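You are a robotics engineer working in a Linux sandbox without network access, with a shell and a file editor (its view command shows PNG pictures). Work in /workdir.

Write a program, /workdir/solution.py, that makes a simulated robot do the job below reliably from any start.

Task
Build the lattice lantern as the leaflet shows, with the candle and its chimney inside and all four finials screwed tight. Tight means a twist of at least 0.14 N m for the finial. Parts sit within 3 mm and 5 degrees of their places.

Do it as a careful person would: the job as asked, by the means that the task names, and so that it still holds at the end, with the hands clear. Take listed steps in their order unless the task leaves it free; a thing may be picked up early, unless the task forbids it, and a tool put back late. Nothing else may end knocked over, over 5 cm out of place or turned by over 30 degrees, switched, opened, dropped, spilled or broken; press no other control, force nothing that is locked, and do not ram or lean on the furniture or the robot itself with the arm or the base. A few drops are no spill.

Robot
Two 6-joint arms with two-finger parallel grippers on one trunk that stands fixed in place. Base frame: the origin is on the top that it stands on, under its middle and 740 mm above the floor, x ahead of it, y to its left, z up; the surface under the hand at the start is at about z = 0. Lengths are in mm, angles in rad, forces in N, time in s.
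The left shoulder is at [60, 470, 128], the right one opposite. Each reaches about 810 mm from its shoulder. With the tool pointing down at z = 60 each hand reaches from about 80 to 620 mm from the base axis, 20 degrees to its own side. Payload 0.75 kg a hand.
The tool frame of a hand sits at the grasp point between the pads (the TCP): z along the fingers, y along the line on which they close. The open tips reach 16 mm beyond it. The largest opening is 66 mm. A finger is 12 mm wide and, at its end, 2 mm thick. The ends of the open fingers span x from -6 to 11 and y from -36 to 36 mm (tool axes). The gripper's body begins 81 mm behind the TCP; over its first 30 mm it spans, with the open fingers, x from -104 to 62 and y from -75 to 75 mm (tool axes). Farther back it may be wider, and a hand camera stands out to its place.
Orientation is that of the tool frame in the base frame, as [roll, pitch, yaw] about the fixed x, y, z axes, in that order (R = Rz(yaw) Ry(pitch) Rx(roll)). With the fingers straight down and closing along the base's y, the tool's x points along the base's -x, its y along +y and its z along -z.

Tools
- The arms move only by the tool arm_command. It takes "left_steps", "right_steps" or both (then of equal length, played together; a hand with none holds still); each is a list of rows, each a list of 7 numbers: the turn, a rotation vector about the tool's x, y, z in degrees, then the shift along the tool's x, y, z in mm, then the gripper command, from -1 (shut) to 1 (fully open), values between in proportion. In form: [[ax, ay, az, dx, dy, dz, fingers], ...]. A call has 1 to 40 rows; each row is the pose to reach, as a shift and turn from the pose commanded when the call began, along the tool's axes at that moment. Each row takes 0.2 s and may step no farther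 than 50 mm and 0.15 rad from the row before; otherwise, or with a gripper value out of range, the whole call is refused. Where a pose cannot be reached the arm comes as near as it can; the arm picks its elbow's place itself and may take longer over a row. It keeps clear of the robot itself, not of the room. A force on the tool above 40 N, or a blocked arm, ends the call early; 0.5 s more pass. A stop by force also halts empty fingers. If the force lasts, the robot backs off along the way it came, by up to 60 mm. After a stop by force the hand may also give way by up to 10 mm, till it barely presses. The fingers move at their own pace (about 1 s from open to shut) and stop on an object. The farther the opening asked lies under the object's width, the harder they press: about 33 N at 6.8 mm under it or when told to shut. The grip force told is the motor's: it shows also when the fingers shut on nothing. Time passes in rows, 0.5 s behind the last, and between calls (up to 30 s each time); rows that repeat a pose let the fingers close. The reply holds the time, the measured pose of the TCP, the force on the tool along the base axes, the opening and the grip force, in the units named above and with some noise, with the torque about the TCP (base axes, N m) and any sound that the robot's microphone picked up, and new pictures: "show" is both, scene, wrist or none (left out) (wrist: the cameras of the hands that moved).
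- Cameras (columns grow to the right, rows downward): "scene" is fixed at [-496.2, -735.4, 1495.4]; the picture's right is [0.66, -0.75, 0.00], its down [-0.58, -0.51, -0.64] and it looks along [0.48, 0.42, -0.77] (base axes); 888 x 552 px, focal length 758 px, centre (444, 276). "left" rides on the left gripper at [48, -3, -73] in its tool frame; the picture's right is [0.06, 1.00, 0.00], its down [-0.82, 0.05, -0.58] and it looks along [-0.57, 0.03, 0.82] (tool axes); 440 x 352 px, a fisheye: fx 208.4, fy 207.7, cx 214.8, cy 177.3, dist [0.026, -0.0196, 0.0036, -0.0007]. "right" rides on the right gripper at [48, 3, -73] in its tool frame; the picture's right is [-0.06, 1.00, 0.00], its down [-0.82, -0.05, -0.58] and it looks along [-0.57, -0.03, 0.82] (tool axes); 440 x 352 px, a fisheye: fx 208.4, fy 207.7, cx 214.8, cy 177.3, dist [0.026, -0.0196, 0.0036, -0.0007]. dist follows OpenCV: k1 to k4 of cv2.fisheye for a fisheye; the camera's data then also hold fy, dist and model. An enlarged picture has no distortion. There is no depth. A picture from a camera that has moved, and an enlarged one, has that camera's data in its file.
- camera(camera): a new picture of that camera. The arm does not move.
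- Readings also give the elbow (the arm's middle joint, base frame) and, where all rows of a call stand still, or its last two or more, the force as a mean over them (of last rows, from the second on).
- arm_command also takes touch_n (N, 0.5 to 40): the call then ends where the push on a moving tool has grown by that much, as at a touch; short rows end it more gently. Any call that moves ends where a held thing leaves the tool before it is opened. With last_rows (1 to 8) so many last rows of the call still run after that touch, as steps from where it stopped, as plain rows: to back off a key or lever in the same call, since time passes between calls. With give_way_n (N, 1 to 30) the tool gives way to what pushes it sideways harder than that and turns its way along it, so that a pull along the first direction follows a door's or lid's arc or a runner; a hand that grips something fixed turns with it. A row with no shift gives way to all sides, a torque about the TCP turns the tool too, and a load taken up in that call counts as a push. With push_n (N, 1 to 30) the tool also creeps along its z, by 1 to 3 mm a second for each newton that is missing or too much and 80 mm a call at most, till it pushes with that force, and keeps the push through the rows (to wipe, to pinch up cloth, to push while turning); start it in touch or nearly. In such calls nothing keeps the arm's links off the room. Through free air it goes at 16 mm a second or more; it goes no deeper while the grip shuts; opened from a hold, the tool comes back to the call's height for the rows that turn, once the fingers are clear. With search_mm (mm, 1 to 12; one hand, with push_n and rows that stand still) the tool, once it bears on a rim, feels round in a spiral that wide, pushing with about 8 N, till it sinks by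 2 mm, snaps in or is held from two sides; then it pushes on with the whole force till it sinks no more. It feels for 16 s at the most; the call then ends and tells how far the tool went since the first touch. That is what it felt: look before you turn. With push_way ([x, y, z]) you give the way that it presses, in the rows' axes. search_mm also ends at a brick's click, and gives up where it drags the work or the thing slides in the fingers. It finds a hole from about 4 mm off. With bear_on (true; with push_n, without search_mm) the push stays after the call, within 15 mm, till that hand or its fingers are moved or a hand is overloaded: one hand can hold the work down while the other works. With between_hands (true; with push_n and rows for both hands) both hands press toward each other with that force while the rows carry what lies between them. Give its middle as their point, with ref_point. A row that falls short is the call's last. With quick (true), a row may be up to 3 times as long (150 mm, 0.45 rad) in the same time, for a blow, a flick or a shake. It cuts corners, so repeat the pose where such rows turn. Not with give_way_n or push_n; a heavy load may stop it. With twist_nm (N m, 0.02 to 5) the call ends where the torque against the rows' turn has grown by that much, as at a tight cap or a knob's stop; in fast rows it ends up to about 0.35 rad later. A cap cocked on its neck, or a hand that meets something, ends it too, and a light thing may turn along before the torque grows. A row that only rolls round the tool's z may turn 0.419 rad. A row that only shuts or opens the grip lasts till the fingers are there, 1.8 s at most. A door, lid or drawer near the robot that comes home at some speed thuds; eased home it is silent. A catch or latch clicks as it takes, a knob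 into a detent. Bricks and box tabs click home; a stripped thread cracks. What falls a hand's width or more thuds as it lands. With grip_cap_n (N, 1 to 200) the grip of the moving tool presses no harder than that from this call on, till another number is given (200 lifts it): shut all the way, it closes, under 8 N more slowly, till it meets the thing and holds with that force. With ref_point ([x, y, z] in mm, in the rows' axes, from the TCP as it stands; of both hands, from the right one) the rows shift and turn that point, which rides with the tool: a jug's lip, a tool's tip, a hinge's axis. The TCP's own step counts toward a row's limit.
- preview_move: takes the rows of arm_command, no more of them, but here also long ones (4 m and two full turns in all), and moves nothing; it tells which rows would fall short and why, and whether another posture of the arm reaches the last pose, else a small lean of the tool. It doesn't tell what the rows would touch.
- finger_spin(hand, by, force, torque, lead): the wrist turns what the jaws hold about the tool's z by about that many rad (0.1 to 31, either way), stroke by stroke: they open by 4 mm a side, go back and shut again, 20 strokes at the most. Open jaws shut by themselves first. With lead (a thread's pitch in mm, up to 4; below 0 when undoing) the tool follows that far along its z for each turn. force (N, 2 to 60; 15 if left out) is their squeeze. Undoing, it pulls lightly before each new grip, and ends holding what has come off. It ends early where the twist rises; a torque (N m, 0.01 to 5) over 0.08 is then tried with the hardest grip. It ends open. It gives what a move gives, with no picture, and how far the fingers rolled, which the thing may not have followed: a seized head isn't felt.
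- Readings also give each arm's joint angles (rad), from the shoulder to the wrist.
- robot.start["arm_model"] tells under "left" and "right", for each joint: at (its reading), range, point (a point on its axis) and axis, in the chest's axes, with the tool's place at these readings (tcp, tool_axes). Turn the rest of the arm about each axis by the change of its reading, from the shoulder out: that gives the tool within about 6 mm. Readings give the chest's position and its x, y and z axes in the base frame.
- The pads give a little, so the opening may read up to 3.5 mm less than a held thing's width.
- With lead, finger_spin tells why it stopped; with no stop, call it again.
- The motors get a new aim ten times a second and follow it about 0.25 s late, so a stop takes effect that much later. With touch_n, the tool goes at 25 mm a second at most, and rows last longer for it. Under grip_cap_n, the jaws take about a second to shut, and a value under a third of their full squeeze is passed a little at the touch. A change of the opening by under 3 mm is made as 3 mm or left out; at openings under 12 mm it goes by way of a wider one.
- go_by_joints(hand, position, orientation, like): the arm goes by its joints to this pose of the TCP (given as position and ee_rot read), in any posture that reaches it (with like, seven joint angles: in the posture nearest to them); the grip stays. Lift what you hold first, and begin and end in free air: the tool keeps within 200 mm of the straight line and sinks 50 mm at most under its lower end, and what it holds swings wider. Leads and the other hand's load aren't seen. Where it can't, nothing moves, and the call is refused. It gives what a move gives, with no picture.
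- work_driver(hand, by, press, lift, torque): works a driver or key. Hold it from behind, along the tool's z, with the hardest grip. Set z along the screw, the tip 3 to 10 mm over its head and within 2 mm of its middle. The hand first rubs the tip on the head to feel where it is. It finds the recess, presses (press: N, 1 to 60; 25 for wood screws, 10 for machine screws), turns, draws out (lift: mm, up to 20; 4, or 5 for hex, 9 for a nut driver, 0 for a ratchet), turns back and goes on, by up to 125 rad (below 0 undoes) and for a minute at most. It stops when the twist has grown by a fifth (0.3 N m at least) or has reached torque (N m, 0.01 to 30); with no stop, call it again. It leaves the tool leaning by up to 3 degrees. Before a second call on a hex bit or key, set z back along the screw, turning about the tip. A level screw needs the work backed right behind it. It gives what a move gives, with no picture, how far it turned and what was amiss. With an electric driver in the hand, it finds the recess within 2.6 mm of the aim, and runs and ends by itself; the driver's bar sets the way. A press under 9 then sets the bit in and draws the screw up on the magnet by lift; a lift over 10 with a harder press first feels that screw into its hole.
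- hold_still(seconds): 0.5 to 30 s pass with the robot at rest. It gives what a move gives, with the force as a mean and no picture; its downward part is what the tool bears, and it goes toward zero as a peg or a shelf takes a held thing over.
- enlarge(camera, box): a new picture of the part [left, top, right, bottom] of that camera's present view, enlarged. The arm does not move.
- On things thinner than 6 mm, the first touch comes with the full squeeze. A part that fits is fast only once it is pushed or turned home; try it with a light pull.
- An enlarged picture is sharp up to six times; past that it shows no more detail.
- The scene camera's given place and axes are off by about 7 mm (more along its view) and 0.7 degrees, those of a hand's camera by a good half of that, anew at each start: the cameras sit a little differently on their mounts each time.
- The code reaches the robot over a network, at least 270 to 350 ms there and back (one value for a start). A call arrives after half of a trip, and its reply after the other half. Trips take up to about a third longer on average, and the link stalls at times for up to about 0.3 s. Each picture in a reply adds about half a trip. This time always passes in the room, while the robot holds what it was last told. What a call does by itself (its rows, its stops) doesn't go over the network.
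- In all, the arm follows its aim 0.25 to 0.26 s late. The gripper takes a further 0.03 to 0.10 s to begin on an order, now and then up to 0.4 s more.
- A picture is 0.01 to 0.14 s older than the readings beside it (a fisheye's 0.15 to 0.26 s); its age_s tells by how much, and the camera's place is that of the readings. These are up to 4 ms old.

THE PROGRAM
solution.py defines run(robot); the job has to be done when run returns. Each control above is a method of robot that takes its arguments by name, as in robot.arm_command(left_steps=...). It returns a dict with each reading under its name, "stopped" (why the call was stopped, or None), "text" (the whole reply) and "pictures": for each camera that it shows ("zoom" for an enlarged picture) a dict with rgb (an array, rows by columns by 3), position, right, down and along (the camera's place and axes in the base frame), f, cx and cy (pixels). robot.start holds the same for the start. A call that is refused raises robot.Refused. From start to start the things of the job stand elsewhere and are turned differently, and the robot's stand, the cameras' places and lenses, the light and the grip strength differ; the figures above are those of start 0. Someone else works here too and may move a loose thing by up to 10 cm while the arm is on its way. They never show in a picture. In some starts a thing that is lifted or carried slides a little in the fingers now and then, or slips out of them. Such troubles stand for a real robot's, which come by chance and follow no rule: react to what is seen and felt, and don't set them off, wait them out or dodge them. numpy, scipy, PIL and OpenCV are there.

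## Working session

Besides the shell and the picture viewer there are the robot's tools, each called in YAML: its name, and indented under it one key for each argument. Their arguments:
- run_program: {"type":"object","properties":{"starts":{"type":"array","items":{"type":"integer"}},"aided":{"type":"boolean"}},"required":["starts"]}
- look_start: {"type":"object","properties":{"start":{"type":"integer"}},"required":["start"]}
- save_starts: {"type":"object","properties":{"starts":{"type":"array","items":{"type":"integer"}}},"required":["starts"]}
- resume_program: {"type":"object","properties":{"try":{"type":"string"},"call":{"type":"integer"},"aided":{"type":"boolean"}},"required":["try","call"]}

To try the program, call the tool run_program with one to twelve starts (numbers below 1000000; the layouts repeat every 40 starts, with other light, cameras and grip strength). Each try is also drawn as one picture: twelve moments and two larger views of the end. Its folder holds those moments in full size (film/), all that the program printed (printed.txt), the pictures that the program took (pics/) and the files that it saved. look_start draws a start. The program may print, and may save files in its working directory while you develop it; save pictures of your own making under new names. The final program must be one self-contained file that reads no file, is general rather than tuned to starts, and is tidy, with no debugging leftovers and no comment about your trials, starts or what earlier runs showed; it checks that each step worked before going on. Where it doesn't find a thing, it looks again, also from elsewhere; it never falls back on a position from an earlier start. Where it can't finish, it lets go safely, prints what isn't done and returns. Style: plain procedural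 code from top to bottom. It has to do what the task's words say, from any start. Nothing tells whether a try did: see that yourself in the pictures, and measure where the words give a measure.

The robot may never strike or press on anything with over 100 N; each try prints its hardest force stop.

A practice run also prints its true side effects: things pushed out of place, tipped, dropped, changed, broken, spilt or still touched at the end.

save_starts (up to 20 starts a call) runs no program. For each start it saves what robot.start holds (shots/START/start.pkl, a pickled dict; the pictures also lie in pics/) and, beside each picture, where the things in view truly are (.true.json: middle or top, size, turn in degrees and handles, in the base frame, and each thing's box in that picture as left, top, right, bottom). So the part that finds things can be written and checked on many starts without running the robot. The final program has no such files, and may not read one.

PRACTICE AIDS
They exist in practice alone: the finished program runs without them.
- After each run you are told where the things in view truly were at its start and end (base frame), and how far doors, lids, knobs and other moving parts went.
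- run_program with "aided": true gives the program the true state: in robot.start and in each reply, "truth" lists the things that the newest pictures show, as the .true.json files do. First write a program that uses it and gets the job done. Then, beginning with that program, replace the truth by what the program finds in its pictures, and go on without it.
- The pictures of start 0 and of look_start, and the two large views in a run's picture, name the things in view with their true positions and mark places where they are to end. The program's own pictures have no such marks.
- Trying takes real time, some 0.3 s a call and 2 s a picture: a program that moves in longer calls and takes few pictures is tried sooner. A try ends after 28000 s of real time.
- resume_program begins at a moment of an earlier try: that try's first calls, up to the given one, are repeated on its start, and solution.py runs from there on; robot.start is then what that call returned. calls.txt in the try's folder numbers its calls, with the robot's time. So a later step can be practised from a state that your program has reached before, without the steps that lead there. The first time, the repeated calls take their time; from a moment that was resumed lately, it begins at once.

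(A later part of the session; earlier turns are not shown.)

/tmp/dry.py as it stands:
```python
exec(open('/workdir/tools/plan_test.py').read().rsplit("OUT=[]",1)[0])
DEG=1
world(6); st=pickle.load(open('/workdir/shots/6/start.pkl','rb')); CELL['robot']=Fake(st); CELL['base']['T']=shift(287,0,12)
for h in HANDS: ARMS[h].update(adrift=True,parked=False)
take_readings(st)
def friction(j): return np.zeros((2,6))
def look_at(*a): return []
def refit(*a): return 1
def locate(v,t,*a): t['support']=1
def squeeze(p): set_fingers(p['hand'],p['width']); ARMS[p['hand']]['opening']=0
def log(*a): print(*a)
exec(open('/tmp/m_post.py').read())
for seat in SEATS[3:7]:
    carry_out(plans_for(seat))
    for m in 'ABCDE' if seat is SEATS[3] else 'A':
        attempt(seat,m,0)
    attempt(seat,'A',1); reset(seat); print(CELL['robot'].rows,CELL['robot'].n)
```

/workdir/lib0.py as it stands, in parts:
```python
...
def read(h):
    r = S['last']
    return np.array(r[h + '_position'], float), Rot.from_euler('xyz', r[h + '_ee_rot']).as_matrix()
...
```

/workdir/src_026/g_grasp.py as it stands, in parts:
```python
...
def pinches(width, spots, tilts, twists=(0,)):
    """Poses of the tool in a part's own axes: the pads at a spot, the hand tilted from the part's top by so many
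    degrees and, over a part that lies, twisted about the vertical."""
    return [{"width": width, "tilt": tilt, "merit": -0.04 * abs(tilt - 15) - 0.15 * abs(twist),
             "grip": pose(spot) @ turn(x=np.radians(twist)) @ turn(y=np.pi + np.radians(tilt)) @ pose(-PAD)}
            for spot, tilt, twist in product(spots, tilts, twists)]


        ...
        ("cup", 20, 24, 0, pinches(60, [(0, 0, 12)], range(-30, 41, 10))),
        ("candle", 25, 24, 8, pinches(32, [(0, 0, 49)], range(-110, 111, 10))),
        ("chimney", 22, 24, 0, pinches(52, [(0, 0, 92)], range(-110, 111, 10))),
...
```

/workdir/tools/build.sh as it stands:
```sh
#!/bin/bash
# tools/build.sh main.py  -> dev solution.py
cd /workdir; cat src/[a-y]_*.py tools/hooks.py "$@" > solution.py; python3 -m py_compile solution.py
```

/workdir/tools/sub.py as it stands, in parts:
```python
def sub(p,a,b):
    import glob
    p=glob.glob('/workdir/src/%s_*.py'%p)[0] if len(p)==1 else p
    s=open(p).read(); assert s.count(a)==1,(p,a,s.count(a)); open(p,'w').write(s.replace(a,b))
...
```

```bash
cd /workdir && cat tools/plan_test.py; cat tools/dry.py; cat tools/sub.py; nproc; free -g; df -h /workdir | tail -1
```

```text
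exec(open('/workdir/tools/det_test.py').read().split("if __name__")[0])
import copy
def log(*a): pass
S0=copy.deepcopy(SEATS)
def world(s):
    set_state('013_start3'); CELL['pulls']=0; SEATS[:]=copy.deepcopy(S0); rnd=np.random.default_rng(s)
    for h in HANDS: ARMS[h].update(stand=SHOULDERS[h],zero=np.zeros(6),parked=True)
    T=truths.load(s%40); p=min([x['centre'] for x in T if x['name']=='grooved post'],key=lambda c:c[1])
    CELL['base']={'kind':'base','T':shift(p[0]-55,p[1]-150,12)}; CELL['board']={'kind':'board','T':shift(p[0]-77,p[1]-150,0)}
    THINGS[:]=[ROOM,MARGIN,CELL['base'],CELL['board'],{'kind':'leaflet','T':shift(p[0]+140,p[1]-265,0)}]
    for x in T:
        g={'kind':NAME[x['name']]}; g['T']=turn(z=np.radians(x['yaw']) if x['tilt']<3 else rnd.uniform(-3,3))@turn(x=np.radians(x['tilt']))
        if 3<=x['tilt']<30 or x['tilt']>115:
            d=np.array(x['centre'][:2])-CELL['board']['T'][:2,3]; e=np.abs(np.abs(d)-(148,375)); n=np.eye(3)[e.argmin()]*np.sign(d[e.argmin()])
            g['T']=turn(*np.cross(UP,n)*np.radians(x['tilt']))@turn(z=np.radians(x['yaw']))
        g['T']=pose(x['centre']-middle_of(g))@g['T']; THINGS.append(g)
        if g['kind'] in RACKS: THINGS.append({'kind':RACKS[g['kind']][0],'T':g['T']})
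    while missing('finial'):
        g={'kind':'finial','T':shift(rnd.uniform(110,480),rnd.uniform(-400,340),11)@turn(z=rnd.uniform(-3,3))@turn(x=1.78)}; g['T'][2,3]+=ground(g['T'][None,:3,3])[0]
        if gap([g],surroundings()[1])>18 and gap([g],surroundings()[0])>-2 and np.ptp(ground(around(g,5)))==0 and min(length((g['T']-SHOULDERS[h])[:2,3]) for h in HANDS)<540: THINGS.append(g)
OUT=[]
def carry_out(plans):
    if not plans: raise Setback('none')
    p=plans[0]; t=p['thing']
    if 'seat' in p:
        t.update(T=p['end'],seat=p['seat']); p['seat']['part']=t; p['seat']['T']=inverse(CELL['base']['T'])@p['end']
        if p['merit']<-35 and t['kind']!='finial' or lean_of(p['start'])>1: OUT.append('%s(%d,%d,%d)'%(t['kind'][:3],p['merit'],p['tilt'],p['drop']))
    else:
        t['T']=p['end']; l=lean_of(t['T']); want=np.radians(RESTS[t['kind']][int(l>1)][0]); ax=unit(np.cross(UP,t['T'][:3,2])); m=middle_of(t)
        t['T']=pose(m)@turn(*ax*(want-l))@pose(-m)@t['T']; t['T']=shift(z=ground(m[None])[0]-apply(t['T'],SHAPES[t['kind']]['corners'])[:,2].min())@t['T']
        OUT.append('%s%s%s%d'%(t['kind'][:3] if t['kind']!='finial' else '','_' if lean_of(t['T'])>1 else '>',p['hand'][0],p['tilt']))
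def pull(rod,motion):
    if not takings(rod,surroundings()): raise Setback('rod')
    b=CELL['base']; r=(rod['T']-b['T'])[:3,3]; d=motion[:3,3]; p=rod['T'][:3,3]
    b['T']=motion@pose(p)@turn(z=np.cross(r,d)[2]/16600)@pose(-p)@b['T']; OUT.append('P'); CELL['pulls']+=1
    for t in THINGS:
        while t['kind']=='finial' and gap([t],bodies([b]))<0: t['T']=pose(2*unit(d))@t['T']; OUT[-1]+='!'
if __name__=='__main__':
  for s in eval(sys.argv[1]):
    world(s); OUT[:]=[]; t0=time.time(); seat={'kind':'tow'}
    try:
        for _ in range(20):
            CELL['calls']+=1
            if draw_near(): break
        OUT.append(str(CELL['base']['T'][:2,3].round().astype(int)))
        for seat in SEATS:
            for _ in range(6):
                CELL['calls']+=1
                if 'part' not in seat: carry_out(plans_for(seat))
            if 'part' not in seat: raise Setback('loop')
    except Setback as e: 
        OUT.append('FAIL %s %s'%(seat['kind'],e)); pickle.dump((CELL,ARMS,THINGS),open('/tmp/fail%d.pkl'%s,'wb'))
        for t in THINGS:
            if t['kind']==seat['kind'] and 'seat' not in t: OUT.append('%s ax%s %s'%(middle_of(t).round(),t['T'][:3,2],[(w['hand'],w['tilt'],w['width'],int(w['merit'])) for w in takings(t,surroundings(t))]))
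    print(s,'%ds'%(time.time()-t0),*OUT,flush=True)
# end-to-end dry run of solution.py: ideal arms, line drawings as pictures, injected faults. tools/dry.py START [fault rate]
import sys,os
exec(open('/workdir/tools/plan_test.py').read().rsplit("OUT=[]",1)[0])
s=int(sys.argv[1]); RATE=float(sys.argv[2]); world(s); TRUE=[t for t in THINGS if t['kind'] not in('room','margin')]
os.makedirs('/tmp/dry%d'%s,exist_ok=True); os.chdir('/tmp/dry%d'%s); os.system('rm -f *')
G={}; exec(compile(open('/workdir/solution.py').read(),'/workdir/solution.py','exec'),G); rnd=np.random.default_rng(s)
class Rob(Fake):
    held=None; strokes=0
    def enlarge(s,camera,box):
        T=camera_pose(s.start['pictures']['scene']) if camera=='scene' else s.T[camera]@G['ARMS'][camera]['given mount']
        L=s.start['pictures'][camera]; b=(np.reshape(box,(2,2))-(L['cx'],L['cy']))/L['f']; b=b if camera=='scene' else np.tan(b)
        f=440/np.ptp(b,axis=0).max(); c=220-f*b.mean(0); p={'f':f,'cx':c[0],'cy':c[1],'rgb':np.full((440,440,3),120,np.uint8)}; v=make_view(p,T); im=np.zeros((440,440),np.float32)
        for t in TRUE:
            if not inside(v,project(v,middle_of(t)),-300) and t['kind'] not in('board','leaflet') or t['kind'] in('peg','holder'): continue
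            if t['kind'] in TINTS: cv2.circle(p['rgb'],tuple(project(v,middle_of(t)).astype(int).tolist()),int(9*f/length(middle_of(t)-T[:3,3])),(190,60,60) if t['kind']=='candle' else (150,150,30),-1)
            for k in [t]+([dict(t,kind='wick')] if t['kind']=='candle' else []):
                P,W=contour(k,T[:3,3])
                if not len(P): continue
                m=~hidden(T[:3,3],P,TRUE)&(apply(inverse(T),P)[:,2]>20)&inside(v,project(v,P),-10); h=SHAPES[k['kind']]['spacing']*.6
                for a,b in zip(project(v,P[m]-h*W[m]),project(v,P[m]+h*W[m])):
                    n=unit(b-a)[::-1]*(1,-1)
                    for sg in(1,-1): cv2.line(p['rgb'],tuple(((a+sg*.8*n)*16).astype(int).tolist()),tuple(((b+sg*.8*n)*16).astype(int).tolist()),(120,120+60*sg,120+60*sg),1,cv2.LINE_AA,4)
        return {'pictures':{'zoom':p}}
    def arm_command(s,**k):
        h='left' if 'left_steps' in k else 'right'; super().arm_command(**k); s.r['stopped']=None; s.r['clock']=s.rows*.1
        if s.held and s.held[0]==h:
            t=s.held[1]; t['T']=s.T[h]@s.held[2]
            if t['kind']=='base': t['T']=shift(*t['T'][:2,3],12)
            elif rnd.random()<RATE/2: s.held[2]=pose(PAD)@turn(y=rnd.normal()*.12)@pose(-PAD)@s.held[2]; print('slide')
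            if s.r[h+'_width']>1:
                s.held=None; near=[x for x in G['SEATS'] if x['kind']==t['kind'] and length(difference(TRUE[0]['T']@x['T'],t['T'])[:2])<9]
                if near: t['T']=TRUE[0]['T']@near[0]['T']@shift(z=6*(t['kind']=='post' and rnd.random()<.3))
                elif t['kind']!='base':
                    l=lean_of(t['T']); want=np.radians(RESTS[t['kind']][int(l>1)][0]); ax=unit(np.cross(UP,t['T'][:3,2])); m=middle_of(t)
                    t['T']=pose(m)@turn(*ax*(want-l))@pose(-m)@t['T']; t['T']=shift(z=ground(m[None])[0]-apply(t['T'],SHAPES[t['kind']]['corners'])[:,2].min())@t['T']
        elif s.r[h+'_width']<1:
            plan=G['CELL']['under way']; kind=plan['thing']['kind'].replace('rod','base'); t=min([t for t in TRUE if t['kind']==kind],key=lambda t:length(middle_of(t)-middle_of(plan['thing'])))
            s.held=[h,t,inverse(s.T[h])@t['T'],plan['width']]
        if abs(s.r[h+'_width']-25)<.01:
            for t in TRUE:
                if t['kind']=='post' and t['T'][2,3]>30: t['T'][2,3]=28
        if s.held: s.r[s.held[0]+'_width']=s.held[3]-1
        if 'twist_nm' in k:
            s.strokes+=1; s.r[h+'_wrist_torque']=[0,0,.3*(s.strokes%3==0)]
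            if s.strokes%3==0: s.r['stopped']='the torque grew'
        elif rnd.random()<RATE: s.r['stopped']='fake stop'
        return s.r
G['friction']=lambda j: np.zeros((2,6))
G['run'](Rob(pickle.load(open('/workdir/shots/%d/start.pkl'%s,'rb'))))
def sub(p,a,b):
    import glob
    p=glob.glob('/workdir/src/%s_*.py'%p)[0] if len(p)==1 else p
    s=open(p).read(); assert s.count(a)==1,(p,a,s.count(a)); open(p,'w').write(s.replace(a,b))
def subdef(p,name,new):
    """replace the whole top-level def"""
    import glob,re
    p=glob.glob('/workdir/src/%s_*.py'%p)[0] if len(p)==1 else p
    s=open(p).read(); m=re.search(r'^def %s\(.*?(?=^\S|\Z)'%name,s,re.S|re.M); assert m,(p,name)
    open(p,'w').write(s[:m.start()]+(new.strip('\n')+'\n\n\n' if new else '')+s[m.end():])
2
               total        used        free      shared  buff/cache   available
Mem:               3           0           3           0           0           3
Swap:              0           0           0
/dev/vda        252G  3.8G   78G   5% /
```

```bash
cd /workdir && python3 - <<'E'
exec(open('tools/sub.py').read())
sub('g','''("candle", 25, 24, 8, pinches(32, [(0, 0, 49)], range(-110, 111, 10))),''','''("candle", 25, 24, 8, pinches(32, [(0, 0, 49)], range(-110, 111, 10)) + pinches(32, [(0, 0, 22)], [-100, -80, 80, 100])),''')
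E
tools/build.sh && (python3 tools/plan_test.py "[35,75]" & python3 tools/plan_test.py "[115,155]"; wait)
```

```text
35 28s >r0 P P P [285   4] can_r100 can(-18,-70,0) _l100 >l60 >r0 >r60 >r-70
115 28s >r0 P P P [285   4] can(-21,-70,0) _l100 >l60 >r0 _r-130 >r60 >r70
155 26s >r0 P P P [285   4] can_r100 can(-18,70,0) _l100 >l60 >r70 >r60
75 27s >r0 P P P [285   4] can_r100 can(-18,-70,0) _l100 _l130 >l70 >l60 >r60
```

```bash
cd /workdir && (timeout 560 python3 tools/dry.py 4 0.0 > /tmp/d1.txt 2>&1 & timeout 560 python3 tools/dry.py 25 0.01 > /tmp/d2.txt 2>&1; wait); tail -5 /tmp/d1.txt; tail -12 /tmp/d2.txt; grep -c . /tmp/dry4/dev.txt; grep CHECKPOINT /tmp/dry4/dev.txt | tail -2;  grep CHECKPOINT /tmp/dry25/dev.txt | tail -2
```

```text
The lantern is built and its finials are tight.
Trying again: fake stop.
Trying again: fake stop.
Trying again: fake stop.
Trying again: fake stop.
Trying again: fake stop.
Trying again: fake stop.
The lantern is built and its finials are tight.
697
950 CHECKPOINT seat17 cpu 237 clock 584.0 MB 204
952 CHECKPOINT withdraw cpu 237 clock 588.6 MB 204
1054 CHECKPOINT seat17 cpu 255 clock 662.7 MB 206
1056 CHECKPOINT withdraw cpu 255 clock 667.4000000000001 MB 206
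```

```bash
cd /workdir && rm -rf src_028 && cp -r src src_028
```

```text
(no output)
```

run_program:
  starts: [44,46,47,50,52,53,55,56,57,58,59,61]

```text
start 44: the program ran to its end; ended at 3266 s after 1555 calls; force stops 0; side effects: none; picture: runs/028_start44/film.png
truly, at the start (base frame, mm): grooved post middle [430.0, 275.0, 75.0], turned -90.0 degrees; lattice panel middle [290.0, 245.0, 71.0], turned 0.0 degrees; grooved post middle [430.0, 220.0, 75.0], turned -90.0 degrees; lattice panel middle [290.0, 200.0, 71.0], turned 0.0 degrees; grooved post middle [430.0, 165.0, 75.0], turned -90.0 degrees; lattice panel middle [290.0, 155.0, 71.0], turned 0.0 degrees; grooved post middle [430.0, 110.0, 75.0], turned -90.0 degrees; lattice panel middle [290.0, 110.0, 71.0], turned 0.0 degrees; candle cup middle [310.0, -383.0, 21.0], turned -122.0 degrees; pillar candle middle [166.0, -220.0, 16.0], turned 90.0 degrees; chimney middle [214.0, -294.0, 65.0], turned 85.0 degrees; top frame middle [395.0, -228.0, 18.0], turned -108.0 degrees; copper hood middle [422.0, -429.0, 36.0], turned -123.0 degrees; finial middle [217.0, 291.0, 21.0], turned 74.0 degrees; finial middle [378.0, 94.0, 21.0], turned 123.0 degrees; finial middle [214.0, 65.0, 21.0], turned -110.0 degrees
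truly, at the end (base frame, mm): grooved post middle [323.0, -67.0, 90.0], turned -100.0 degrees; lattice panel middle [332.0, -16.0, 93.0], turned 80.0 degrees; grooved post middle [220.0, -50.0, 90.0], turned -99.0 degrees; lattice panel middle [229.0, 1.0, 93.0], turned 80.0 degrees; grooved post middle [340.0, 36.0, 90.0], turned -98.0 degrees; lattice panel middle [271.0, -58.0, 93.0], turned -9.0 degrees; grooved post middle [238.0, 53.0, 90.0], turned -99.0 degrees; lattice panel middle [289.0, 44.0, 93.0], turned 170.0 degrees; candle cup middle [281.0, -7.0, 43.0], turned -63.0 degrees; pillar candle middle [280.0, -7.0, 68.0], turned -32.0 degrees; chimney middle [281.0, -7.0, 91.0], turned -24.0 degrees; top frame middle [281.0, -7.0, 159.0], turned 171.0 degrees; copper hood middle [280.0, -7.0, 184.0], turned 80.0 degrees; finial middle [238.0, 53.0, 180.0], turned -26.0 degrees; finial middle [323.0, -67.0, 180.0], turned 77.0 degrees; finial middle [340.0, 36.0, 180.0], turned -51.0 degrees
Trying again: the chimney does not go in.
Trying again: the right hand does not reach that far.
The lantern is built and its finials are tight.

start 46: the program ran to its end; ended at 3102 s after 1449 calls; force stops 0; side effects: none; picture: runs/028_start46/film.png
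truly, at the start (base frame, mm): grooved post middle [380.0, 325.0, 75.0], turned -90.0 degrees; lattice panel middle [240.0, 295.0, 71.0], turned 0.0 degrees; grooved post middle [380.0, 270.0, 75.0], turned -90.0 degrees; lattice panel middle [240.0, 250.0, 71.0], turned 0.0 degrees; grooved post middle [380.0, 215.0, 75.0], turned -90.0 degrees; lattice panel middle [240.0, 205.0, 71.0], turned 0.0 degrees; grooved post middle [380.0, 160.0, 75.0], turned -90.0 degrees; lattice panel middle [240.0, 160.0, 71.0], turned 0.0 degrees; candle cup middle [216.0, -200.0, 21.0], turned 80.0 degrees; pillar candle middle [308.0, -309.0, 42.0], turned -25.0 degrees; chimney middle [180.0, -343.0, 65.0], turned 25.0 degrees; top frame middle [358.0, -187.0, 18.0], turned 169.0 degrees; copper hood middle [421.0, -352.0, 38.0], turned 105.0 degrees; finial middle [198.0, 61.0, 21.0], turned 126.0 degrees; finial middle [127.0, -195.0, 9.0], turned 145.0 degrees; finial middle [132.0, 85.0, 15.0], turned -173.0 degrees
truly, at the end (base frame, mm): grooved post middle [326.0, -48.0, 90.0], turned -91.0 degrees; lattice panel middle [273.0, -47.0, 93.0], turned 178.0 degrees; grooved post middle [222.0, -45.0, 90.0], turned -91.0 degrees; lattice panel middle [223.0, 7.0, 93.0], turned 88.0 degrees; grooved post middle [329.0, 56.0, 90.0], turned -92.0 degrees; lattice panel middle [278.0, 57.0, 93.0], turned 178.0 degrees; grooved post middle [225.0, 59.0, 90.0], turned 89.0 degrees; lattice panel middle [328.0, 4.0, 93.0], turned 88.0 degrees; candle cup middle [275.0, 5.0, 43.0], turned 110.0 degrees; pillar candle middle [275.0, 5.0, 68.0], turned 25.0 degrees; top frame middle [275.0, 5.0, 159.0], turned 88.0 degrees; copper hood middle [276.0, 5.0, 184.0], turned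 -2.0 degrees; finial middle [225.0, 58.0, 180.0], turned -44.0 degrees; finial middle [222.0, -45.0, 180.0], turned -150.0 degrees; finial middle [329.0, 55.0, 180.0], turned 10.0 degrees; finial middle [326.0, -49.0, 180.0], turned -11.0 degrees
Trying again: the hood is not where it was.
The lantern is built and its finials are tight.

start 47: the program ran to its end; ended at 2669 s after 1223 calls; force stops 0; side effects: none; picture: runs/028_start47/film.png
truly, at the start (base frame, mm): grooved post middle [380.0, 275.0, 75.0], turned -90.0 degrees; lattice panel middle [240.0, 245.0, 71.0], turned 0.0 degrees; grooved post middle [380.0, 220.0, 75.0], turned -90.0 degrees; lattice panel middle [240.0, 200.0, 71.0], turned 0.0 degrees; grooved post middle [380.0, 165.0, 75.0], turned -90.0 degrees; lattice panel middle [240.0, 155.0, 71.0], turned 0.0 degrees; grooved post middle [380.0, 110.0, 75.0], turned -90.0 degrees; lattice panel middle [240.0, 110.0, 71.0], turned 0.0 degrees; candle cup middle [220.0, -190.0, 21.0], turned -90.0 degrees; pillar candle middle [208.0, -256.0, 42.0], turned 96.0 degrees; chimney middle [171.0, -344.0, 65.0], turned 171.0 degrees; top frame middle [360.0, -220.0, 18.0], turned -90.0 degrees; copper hood middle [342.0, -379.0, 38.0], turned -132.0 degrees; finial middle [236.0, 314.0, 21.0], turned 98.0 degrees; finial middle [148.0, 163.0, 13.0], turned 161.0 degrees; finial middle [125.0, -190.0, 9.0], turned 67.0 degrees
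truly, at the end (base frame, mm): grooved post middle [322.0, -49.0, 90.0], turned -89.0 degrees; lattice panel middle [321.0, 3.0, 93.0], turned 91.0 degrees; grooved post middle [218.0, -51.0, 90.0], turned -89.0 degrees; lattice panel middle [270.0, -50.0, 93.0], turned -179.0 degrees; grooved post middle [320.0, 55.0, 90.0], turned -90.0 degrees; lattice panel middle [217.0, 1.0, 93.0], turned 91.0 degrees; grooved post middle [217.0, 54.0, 90.0], turned 2.0 degrees; lattice panel middle [269.0, 55.0, 93.0], turned -179.0 degrees; candle cup middle [270.0, 3.0, 43.0], turned 125.0 degrees; pillar candle middle [269.0, 3.0, 68.0], turned -136.0 degrees; top frame middle [269.0, 3.0, 159.0], turned -89.0 degrees; copper hood middle [270.0, 3.0, 184.0], turned 91.0 degrees; finial middle [321.0, 55.0, 180.0], turned -38.0 degrees; finial middle [217.0, 54.0, 180.0], turned -74.0 degrees; finial middle [322.0, -49.0, 180.0], turned -77.0 degrees; finial middle [218.0, -50.0, 180.0], turned 124.0 degrees
The lantern is built and its finials are tight.

start 50: the program ran to its end; ended at 2837 s after 1402 calls; force stops 0; side effects: none; picture: runs/028_start50/film.png
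truly, at the start (base frame, mm): grooved post middle [430.0, 325.0, 75.0], turned -90.0 degrees; lattice panel middle [290.0, 295.0, 71.0], turned 0.0 degrees; grooved post middle [430.0, 270.0, 75.0], turned -90.0 degrees; lattice panel middle [290.0, 250.0, 71.0], turned 0.0 degrees; grooved post middle [430.0, 215.0, 75.0], turned -90.0 degrees; lattice panel middle [290.0, 205.0, 71.0], turned 0.0 degrees; grooved post middle [430.0, 160.0, 75.0], turned -90.0 degrees; lattice panel middle [290.0, 160.0, 71.0], turned 0.0 degrees; candle cup middle [273.0, -203.0, 21.0], turned 112.0 degrees; pillar candle middle [147.0, -217.0, 16.0], turned -87.0 degrees; chimney middle [325.0, -285.0, 65.0], turned -9.0 degrees; top frame middle [410.0, -170.0, 18.0], turned -90.0 degrees; copper hood middle [230.0, -325.0, 38.0], turned -73.0 degrees; finial middle [221.0, -68.0, 21.0], turned -155.0 degrees; finial middle [184.0, 301.0, 9.0], turned 178.0 degrees; finial middle [535.0, 177.0, 9.0], turned -106.0 degrees
truly, at the end (base frame, mm): grooved post middle [323.0, -49.0, 90.0], turned -94.0 degrees; lattice panel middle [223.0, 10.0, 93.0], turned 86.0 degrees; grooved post middle [219.0, -41.0, 90.0], turned -94.0 degrees; lattice panel middle [278.0, 58.0, 93.0], turned 176.0 degrees; grooved post middle [331.0, 55.0, 90.0], turned -93.0 degrees; lattice panel middle [327.0, 3.0, 93.0], turned 86.0 degrees; grooved post middle [227.0, 62.0, 90.0], turned -94.0 degrees; lattice panel middle [272.0, -45.0, 93.0], turned -4.0 degrees; candle cup middle [275.0, 7.0, 43.0], turned -52.0 degrees; pillar candle middle [275.0, 8.0, 68.0], turned 24.0 degrees; chimney middle [275.0, 8.0, 91.0], turned 174.0 degrees; top frame middle [275.0, 7.0, 159.0], turned -94.0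 degrees; copper hood middle [275.0, 7.0, 184.0], turned 176.0 degrees; finial middle [220.0, -41.0, 180.0], turned 71.0 degrees; finial middle [331.0, 55.0, 180.0], turned -98.0 degrees; finial middle [227.0, 62.0, 180.0], turned -177.0 degrees
The lantern is built and its finials are tight.

start 52: the program ran to its end; ended at 2741 s after 1286 calls; force stops 0; side effects: none; picture: runs/028_start52/film.png
truly, at the start (base frame, mm): grooved post middle [380.0, 325.0, 75.0], turned -90.0 degrees; lattice panel middle [240.0, 295.0, 71.0], turned 0.0 degrees; grooved post middle [380.0, 270.0, 75.0], turned -90.0 degrees; lattice panel middle [240.0, 250.0, 71.0], turned 0.0 degrees; grooved post middle [380.0, 215.0, 75.0], turned -90.0 degrees; lattice panel middle [240.0, 205.0, 71.0], turned 0.0 degrees; grooved post middle [380.0, 160.0, 75.0], turned -90.0 degrees; lattice panel middle [240.0, 160.0, 71.0], turned 0.0 degrees; candle cup middle [233.0, -114.0, 21.0], turned -170.0 degrees; pillar candle middle [104.0, -80.0, 16.0], turned -89.0 degrees; chimney middle [181.0, -305.0, 65.0], turned 134.0 degrees; top frame middle [360.0, -170.0, 18.0], turned -90.0 degrees; copper hood middle [425.0, -341.0, 38.0], turned -170.0 degrees; finial middle [481.0, 192.0, 15.0], turned -25.0 degrees; finial middle [138.0, -220.0, 9.0], turned -106.0 degrees; finial middle [285.0, -270.0, 21.0], turned 101.0 degrees
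truly, at the end (base frame, mm): grooved post middle [329.0, -53.0, 90.0], turned -92.0 degrees; lattice panel middle [277.0, -50.0, 93.0], turned 177.0 degrees; grooved post middle [225.0, -48.0, 90.0], turned -94.0 degrees; lattice panel middle [331.0, 0.0, 93.0], turned 88.0 degrees; grooved post middle [333.0, 51.0, 90.0], turned -93.0 degrees; lattice panel middle [228.0, 5.0, 93.0], turned 88.0 degrees; grooved post middle [229.0, 56.0, 90.0], turned -2.0 degrees; lattice panel middle [281.0, 54.0, 93.0], turned 177.0 degrees; candle cup middle [278.0, 2.0, 43.0], turned 180.0 degrees; pillar candle middle [279.0, 1.0, 68.0], turned 58.0 degrees; chimney middle [277.0, 2.0, 91.0], turned -63.0 degrees; top frame middle [279.0, 2.0, 159.0], turned -92.0 degrees; copper hood middle [280.0, 2.0, 184.0], turned -2.0 degrees; finial middle [333.0, 51.0, 180.0], turned -130.0 degrees; finial middle [229.0, 56.0, 180.0], turned -89.0 degrees; finial middle [225.0, -48.0, 180.0], turned 72.0 degrees
The lantern is built and its finials are tight.

start 53: the program ran to its end; ended at 2722 s after 1263 calls; force stops 0; side effects: none; picture: runs/028_start53/film.png
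truly, at the start (base frame, mm): grooved post middle [380.0, 325.0, 75.0], turned -90.0 degrees; lattice panel middle [240.0, 295.0, 71.0], turned 0.0 degrees; grooved post middle [380.0, 270.0, 75.0], turned -90.0 degrees; lattice panel middle [240.0, 250.0, 71.0], turned 0.0 degrees; grooved post middle [380.0, 215.0, 75.0], turned -90.0 degrees; lattice panel middle [240.0, 205.0, 71.0], turned 0.0 degrees; grooved post middle [380.0, 160.0, 75.0], turned -90.0 degrees; lattice panel middle [240.0, 160.0, 71.0], turned 0.0 degrees; candle cup middle [157.0, -178.0, 21.0], turned 95.0 degrees; pillar candle middle [105.0, -286.0, 16.0], turned -90.0 degrees; chimney middle [237.0, -364.0, 65.0], turned -85.0 degrees; top frame middle [321.0, -180.0, 18.0], turned -59.0 degrees; copper hood middle [434.0, -380.0, 36.0], turned 52.0 degrees; finial middle [183.0, 57.0, 21.0], turned 106.0 degrees; finial middle [428.0, 172.0, 21.0], turned 79.0 degrees; finial middle [245.0, -311.0, 21.0], turned -126.0 degrees
truly, at the end (base frame, mm): grooved post middle [331.0, -56.0, 90.0], turned -91.0 degrees; lattice panel middle [279.0, -56.0, 93.0], turned 0.0 degrees; grooved post middle [227.0, -56.0, 90.0], turned -90.0 degrees; lattice panel middle [227.0, -3.0, 93.0], turned 89.0 degrees; grooved post middle [332.0, 48.0, 90.0], turned -91.0 degrees; lattice panel middle [281.0, 48.0, 93.0], turned 179.0 degrees; grooved post middle [228.0, 49.0, 90.0], turned 89.0 degrees; lattice panel middle [332.0, -4.0, 93.0], turned 89.0 degrees; candle cup middle [279.0, -4.0, 43.0], turned 104.0 degrees; top frame middle [280.0, -4.0, 159.0], turned -91.0 degrees; copper hood middle [280.0, -4.0, 184.0], turned -91.0 degrees; finial middle [227.0, -55.0, 180.0], turned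 78.0 degrees; finial middle [228.0, 49.0, 180.0], turned 60.0 degrees; finial middle [331.0, -56.0, 180.0], turned 56.0 degrees; finial middle [332.0, 48.0, 180.0], turned 129.0 degrees
The lantern is built and its finials are tight.

start 55: the program ran to its end; ended at 2948 s after 1405 calls; force stops 0; side effects: none; picture: runs/028_start55/film.png
truly, at the start (base frame, mm): grooved post middle [380.0, 325.0, 75.0], turned -90.0 degrees; lattice panel middle [240.0, 295.0, 71.0], turned 0.0 degrees; grooved post middle [380.0, 270.0, 75.0], turned -90.0 degrees; lattice panel middle [240.0, 250.0, 71.0], turned 0.0 degrees; grooved post middle [380.0, 215.0, 75.0], turned -90.0 degrees; lattice panel middle [240.0, 205.0, 71.0], turned 0.0 degrees; grooved post middle [380.0, 160.0, 75.0], turned -90.0 degrees; lattice panel middle [240.0, 160.0, 71.0], turned 0.0 degrees; candle cup middle [148.0, -174.0, 19.0], turned -104.0 degrees; pillar candle middle [107.0, -256.0, 16.0], turned 90.0 degrees; chimney middle [333.0, -311.0, 65.0], turned -53.0 degrees; top frame middle [360.0, -170.0, 18.0], turned -90.0 degrees; copper hood middle [422.0, -385.0, 34.0], turned 0.0 degrees; finial middle [321.0, 157.0, 21.0], turned 101.0 degrees; finial middle [248.0, -123.0, 21.0], turned -107.0 degrees; finial middle [147.0, 297.0, 13.0], turned 135.0 degrees
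truly, at the end (base frame, mm): grooved post middle [332.0, -43.0, 90.0], turned -89.0 degrees; lattice panel middle [227.0, 8.0, 93.0], turned 91.0 degrees; grooved post middle [228.0, -44.0, 90.0], turned -90.0 degrees; lattice panel middle [278.0, 60.0, 93.0], turned -179.0 degrees; grooved post middle [330.0, 61.0, 90.0], turned -88.0 degrees; lattice panel middle [331.0, 10.0, 93.0], turned 91.0 degrees; grooved post middle [226.0, 60.0, 90.0], turned 90.0 degrees; lattice panel middle [280.0, -43.0, 93.0], turned 1.0 degrees; candle cup middle [278.0, 9.0, 43.0], turned 165.0 degrees; chimney middle [279.0, 9.0, 91.0], turned 151.0 degrees; top frame middle [279.0, 9.0, 159.0], turned -89.0 degrees; copper hood middle [279.0, 10.0, 184.0], turned -179.0 degrees; finial middle [226.0, 60.0, 180.0], turned -119.0 degrees; finial middle [332.0, -43.0, 180.0], turned 100.0 degrees; finial middle [330.0, 61.0, 180.0], turned 168.0 degrees; finial middle [228.0, -44.0, 180.0], turned 94.0 degrees
Trying again: the finial is not where it was.
The lantern is built and its finials are tight.

start 56: the program ran to its end; ended at 2831 s after 1330 calls; force stops 0; side effects: none; picture: runs/028_start56/film.png
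truly, at the start (base frame, mm): grooved post middle [380.0, 325.0, 75.0], turned -90.0 degrees; lattice panel middle [240.0, 295.0, 71.0], turned 0.0 degrees; grooved post middle [380.0, 270.0, 75.0], turned -90.0 degrees; lattice panel middle [240.0, 250.0, 71.0], turned 0.0 degrees; grooved post middle [380.0, 215.0, 75.0], turned -90.0 degrees; lattice panel middle [240.0, 205.0, 71.0], turned 0.0 degrees; grooved post middle [380.0, 160.0, 75.0], turned -90.0 degrees; lattice panel middle [240.0, 160.0, 71.0], turned 0.0 degrees; candle cup middle [162.0, -138.0, 21.0], turned -28.0 degrees; pillar candle middle [444.0, -308.0, 42.0], turned 25.0 degrees; chimney middle [174.0, -342.0, 65.0], turned 177.0 degrees; top frame middle [360.0, -170.0, 18.0], turned -90.0 degrees; copper hood middle [344.0, -383.0, 35.0], turned -156.0 degrees; finial middle [150.0, 69.0, 13.0], turned 175.0 degrees; finial middle [157.0, 6.0, 21.0], turned 164.0 degrees; finial middle [215.0, -219.0, 21.0], turned -155.0 degrees
truly, at the end (base frame, mm): grooved post middle [324.0, -47.0, 90.0], turned -98.0 degrees; lattice panel middle [330.0, 4.0, 93.0], turned 84.0 degrees; grooved post middle [221.0, -36.0, 90.0], turned -97.0 degrees; lattice panel middle [227.0, 16.0, 93.0], turned 84.0 degrees; grooved post middle [336.0, 56.0, 90.0], turned -96.0 degrees; lattice panel middle [285.0, 62.0, 93.0], turned -6.0 degrees; grooved post middle [232.0, 68.0, 90.0], turned -7.0 degrees; lattice panel middle [273.0, -42.0, 93.0], turned 174.0 degrees; candle cup middle [278.0, 10.0, 43.0], turned -24.0 degrees; pillar candle middle [278.0, 10.0, 68.0], turned 80.0 degrees; chimney middle [278.0, 9.0, 91.0], turned -6.0 degrees; top frame middle [279.0, 11.0, 159.0], turned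 -96.0 degrees; copper hood middle [279.0, 12.0, 184.0], turned -6.0 degrees; finial middle [336.0, 56.0, 180.0], turned -65.0 degrees; finial middle [233.0, 68.0, 180.0], turned -19.0 degrees; finial middle [221.0, -36.0, 180.0], turned 13.0 degrees
The lantern is built and its finials are tight.

start 57: the program ran to its end; ended at 2740 s after 1314 calls; force stops 0; side effects: none; picture: runs/028_start57/film.png
truly, at the start (base frame, mm): grooved post middle [380.0, 325.0, 75.0], turned -90.0 degrees; lattice panel middle [240.0, 295.0, 71.0], turned 0.0 degrees; grooved post middle [380.0, 270.0, 75.0], turned -90.0 degrees; lattice panel middle [240.0, 250.0, 71.0], turned 0.0 degrees; grooved post middle [380.0, 215.0, 75.0], turned -90.0 degrees; lattice panel middle [240.0, 205.0, 71.0], turned 0.0 degrees; grooved post middle [380.0, 160.0, 75.0], turned -90.0 degrees; lattice panel middle [240.0, 160.0, 71.0], turned 0.0 degrees; candle cup middle [141.0, -153.0, 17.0], turned 80.0 degrees; pillar candle middle [223.0, -179.0, 42.0], turned -111.0 degrees; chimney middle [243.0, -271.0, 65.0], turned 149.0 degrees; top frame middle [360.0, -170.0, 18.0], turned -90.0 degrees; copper hood middle [360.0, -359.0, 38.0], turned 170.0 degrees; finial middle [179.0, 325.0, 21.0], turned 160.0 degrees; finial middle [440.0, 167.0, 21.0], turned -89.0 degrees; finial middle [167.0, 248.0, 21.0], turned 135.0 degrees
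truly, at the end (base frame, mm): grooved post middle [332.0, -56.0, 90.0], turned -94.0 degrees; lattice panel middle [280.0, -51.0, 93.0], turned 176.0 degrees; grooved post middle [227.0, -47.0, 90.0], turned -95.0 degrees; lattice panel middle [231.0, 5.0, 93.0], turned 85.0 degrees; grooved post middle [340.0, 48.0, 90.0], turned -94.0 degrees; lattice panel middle [288.0, 53.0, 93.0], turned 176.0 degrees; grooved post middle [236.0, 57.0, 90.0], turned -5.0 degrees; lattice panel middle [336.0, -3.0, 93.0], turned 86.0 degrees; top frame middle [283.0, 0.0, 159.0], turned -95.0 degrees; copper hood middle [284.0, 0.0, 184.0], turned 85.0 degrees; finial middle [340.0, 48.0, 180.0], turned -168.0 degrees; finial middle [331.0, -55.0, 180.0], turned 73.0 degrees; finial middle [236.0, 56.0, 180.0], turned -17.0 degrees; finial middle [228.0, -47.0, 180.0], turned 118.0 degrees
The lantern is built and its finials are tight.

start 58: the program ran to its end; ended at 2817 s after 1291 calls; force stops 0; side effects: none; picture: runs/028_start58/film.png
truly, at the start (base frame, mm): grooved post middle [430.0, 325.0, 75.0], turned -90.0 degrees; lattice panel middle [290.0, 295.0, 71.0], turned 0.0 degrees; grooved post middle [430.0, 270.0, 75.0], turned -90.0 degrees; lattice panel middle [290.0, 250.0, 71.0], turned 0.0 degrees; grooved post middle [430.0, 215.0, 75.0], turned -90.0 degrees; lattice panel middle [290.0, 205.0, 71.0], turned 0.0 degrees; grooved post middle [430.0, 160.0, 75.0], turned -90.0 degrees; lattice panel middle [290.0, 160.0, 71.0], turned 0.0 degrees; candle cup middle [215.0, -377.0, 17.0], turned 111.0 degrees; pillar candle middle [491.0, -322.0, 42.0], turned -44.0 degrees; chimney middle [219.0, -285.0, 65.0],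 turned 89.0 degrees; top frame middle [410.0, -170.0, 18.0], turned -90.0 degrees; copper hood middle [386.0, -321.0, 38.0], turned 30.0 degrees; finial middle [200.0, 270.0, 13.0], turned 180.0 degrees; finial middle [262.0, -111.0, 21.0], turned -160.0 degrees; finial middle [178.0, 100.0, 15.0], turned 159.0 degrees
truly, at the end (base frame, mm): grooved post middle [327.0, -42.0, 90.0], turned -92.0 degrees; lattice panel middle [225.0, 15.0, 93.0], turned 87.0 degrees; grooved post middle [223.0, -37.0, 90.0], turned -93.0 degrees; lattice panel middle [279.0, 64.0, 93.0], turned 177.0 degrees; grooved post middle [332.0, 62.0, 90.0], turned -91.0 degrees; lattice panel middle [275.0, -40.0, 93.0], turned -3.0 degrees; grooved post middle [228.0, 66.0, 90.0], turned -93.0 degrees; lattice panel middle [329.0, 10.0, 93.0], turned -93.0 degrees; pillar candle middle [277.0, 12.0, 68.0], turned 27.0 degrees; chimney middle [277.0, 12.0, 91.0], turned -77.0 degrees; top frame middle [278.0, 12.0, 159.0], turned 87.0 degrees; copper hood middle [279.0, 11.0, 184.0], turned -93.0 degrees; finial middle [327.0, -42.0, 180.0], turned 78.0 degrees; finial middle [223.0, -38.0, 180.0], turned 61.0 degrees; finial middle [228.0, 66.0, 180.0], turned 8.0 degrees; finial middle [332.0, 62.0, 180.0], turned -62.0 degrees
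Trying again: stopped in row 5 (right hand): the held thing left the tool; the commanded pose is now the measured one.
The lantern is built and its finials are tight.

start 59: the program ran to its end; ended at 3158 s after 1482 calls; force stops 0; side effects: none; picture: runs/028_start59/film.png
truly, at the start (base frame, mm): grooved post middle [380.0, 325.0, 75.0], turned -90.0 degrees; lattice panel middle [240.0, 295.0, 71.0], turned 0.0 degrees; grooved post middle [380.0, 270.0, 75.0], turned -90.0 degrees; lattice panel middle [240.0, 250.0, 71.0], turned 0.0 degrees; grooved post middle [380.0, 215.0, 75.0], turned -90.0 degrees; lattice panel middle [240.0, 205.0, 71.0], turned 0.0 degrees; grooved post middle [380.0, 160.0, 75.0], turned -90.0 degrees; lattice panel middle [240.0, 160.0, 71.0], turned 0.0 degrees; candle cup middle [208.0, -150.0, 21.0], turned -73.0 degrees; pillar candle middle [206.0, -8.0, 42.0], turned -24.0 degrees; chimney middle [224.0, -348.0, 65.0], turned 95.0 degrees; top frame middle [360.0, -170.0, 18.0], turned -90.0 degrees; copper hood middle [366.0, -356.0, 38.0], turned 141.0 degrees; finial middle [135.0, 294.0, 15.0], turned -166.0 degrees; finial middle [216.0, 49.0, 21.0], turned 88.0 degrees; finial middle [435.0, 179.0, 21.0], turned -112.0 degrees
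truly, at the end (base frame, mm): grooved post middle [323.0, -58.0, 90.0], turned -92.0 degrees; lattice panel middle [325.0, -6.0, 93.0], turned 87.0 degrees; grooved post middle [219.0, -53.0, 90.0], turned -95.0 degrees; lattice panel middle [222.0, -1.0, 93.0], turned 87.0 degrees; grooved post middle [328.0, 45.0, 90.0], turned -92.0 degrees; lattice panel middle [276.0, 48.0, 93.0], turned 177.0 degrees; grooved post middle [224.0, 51.0, 90.0], turned -5.0 degrees; lattice panel middle [271.0, -55.0, 93.0], turned -3.0 degrees; candle cup middle [274.0, -3.0, 43.0], turned -27.0 degrees; pillar candle middle [275.0, -3.0, 68.0], turned -26.0 degrees; top frame middle [274.0, -3.0, 159.0], turned -93.0 degrees; copper hood middle [274.0, -3.0, 184.0], turned -3.0 degrees; finial middle [328.0, 46.0, 180.0], turned -163.0 degrees; finial middle [323.0, -58.0, 180.0], turned 14.0 degrees; finial middle [224.0, 51.0, 180.0], turned -55.0 degrees; finial middle [219.0, -53.0, 180.0], turned 122.0 degrees
The lantern is built and its finials are tight.

start 61: the program ran to its end; ended at 3070 s after 1391 calls; force stops 0; side effects: none; picture: runs/028_start61/film.png
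truly, at the start (base frame, mm): grooved post middle [380.0, 325.0, 75.0], turned -90.0 degrees; lattice panel middle [240.0, 295.0, 71.0], turned 0.0 degrees; grooved post middle [380.0, 270.0, 75.0], turned -90.0 degrees; lattice panel middle [240.0, 250.0, 71.0], turned 0.0 degrees; grooved post middle [380.0, 215.0, 75.0], turned -90.0 degrees; lattice panel middle [240.0, 205.0, 71.0], turned 0.0 degrees; grooved post middle [380.0, 160.0, 75.0], turned -90.0 degrees; lattice panel middle [240.0, 160.0, 71.0], turned 0.0 degrees; candle cup middle [220.0, -140.0, 21.0], turned -90.0 degrees; pillar candle middle [106.0, -150.0, 16.0], turned -90.0 degrees; chimney middle [199.0, -317.0, 65.0], turned -178.0 degrees; top frame middle [396.0, -201.0, 18.0], turned 30.0 degrees; copper hood middle [342.0, -378.0, 36.0], turned -134.0 degrees; finial middle [129.0, 346.0, 9.0], turned -71.0 degrees; finial middle [135.0, 7.0, 9.0], turned -135.0 degrees; finial middle [259.0, -280.0, 21.0], turned 177.0 degrees
truly, at the end (base frame, mm): grooved post middle [334.0, -56.0, 90.0], turned -90.0 degrees; lattice panel middle [334.0, -4.0, 93.0], turned 89.0 degrees; grooved post middle [229.0, -56.0, 90.0], turned -91.0 degrees; lattice panel middle [230.0, -4.0, 93.0], turned 89.0 degrees; grooved post middle [335.0, 48.0, 90.0], turned -90.0 degrees; lattice panel middle [282.0, 48.0, 93.0], turned 179.0 degrees; grooved post middle [231.0, 49.0, 90.0], turned -2.0 degrees; lattice panel middle [281.0, -56.0, 93.0], turned 180.0 degrees; candle cup middle [282.0, -5.0, 43.0], turned -38.0 degrees; top frame middle [282.0, -4.0, 159.0], turned -1.0 degrees; copper hood middle [282.0, -4.0, 184.0], turned 90.0 degrees; finial middle [335.0, 48.0, 180.0], turned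 140.0 degrees; finial middle [334.0, -56.0, 180.0], turned -138.0 degrees; finial middle [230.0, -55.0, 180.0], turned 80.0 degrees; finial middle [231.0, 49.0, 180.0], turned -126.0 degrees
Trying again: stopped in row 6 (right hand): the held thing left the tool; the commanded pose is now the measured one.
The lantern is built and its finials are tight.
```

```bash
cd /workdir
ls runs/028_start44; cat tools/dv.sh tools/ev.sh; for s in 44 46 55 58 61; do echo == $s; grep -E "SETBACK|SOUND|STOPPED" runs/028_start$s/dev.txt | grep -v torque | cut -c1-160; done; for s in 47 50 52 53 56 57 59; do echo == $s; grep -E "SETBACK|SOUND|STOPPED" runs/028_start$s/dev.txt | grep -v torque | cut -c1-160; done
```

```text
calls.txt
dev.txt
film
film.png
fits.pkl
jpg0.pkl
jpg1.pkl
jpg2.pkl
jpg3.pkl
jpg4.pkl
moves.pkl
pics
pins.pkl
printed.txt
reads.pkl
solution.py
states.pkl
surveys.pkl
views.pkl
#!/bin/bash
cat /workdir/runs/$1/dev.txt | sed 's/  */ /g; s/\[ /[/g; s/ \]/]/g; s/-0\. /0 /g; s/-0\.\]/0]/g; s/\. / /g; s/\.\]/]/g; s/\b0\././g' | cut -c1-${2:-190}
#!/bin/bash
# tools/ev.sh RUN FROM TO [pattern]
/workdir/tools/dv.sh $1 ${W:-140} | sed 's/np.float64//g; s/lead \[[^]]*\]//; s/\(\.[0-9][0-9]\)[0-9]\+/\1/g' | awk -v a=$2 -v b=$3 '$1>=a && $1<=b' | grep -E "${4:-SURVEY|PIN|PLAN|CAST|RESULT|SETBACK|BASE|JOG|SOUND}" | uniq -f1
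== 44
466 SETBACK the chimney does not go in
1389 SETBACK the right hand does not reach that far
== 46
1388 SETBACK the hood is not where it was
== 55
836 SETBACK the finial is not where it was
== 58
282 STOPPED stopped in row 5 (right hand): the held thing left the tool; the commanded pose is now the measured one
282 SETBACK stopped in row 5 (right hand): the held thing left the tool; the commanded pose is now the measured one
== 61
1100 STOPPED stopped in row 6 (right hand): the held thing left the tool; the commanded pose is now the measured one
1100 SETBACK stopped in row 6 (right hand): the held thing left the tool; the commanded pose is now the measured one
== 47
== 50
== 52
== 53
== 56
== 57
== 59
```

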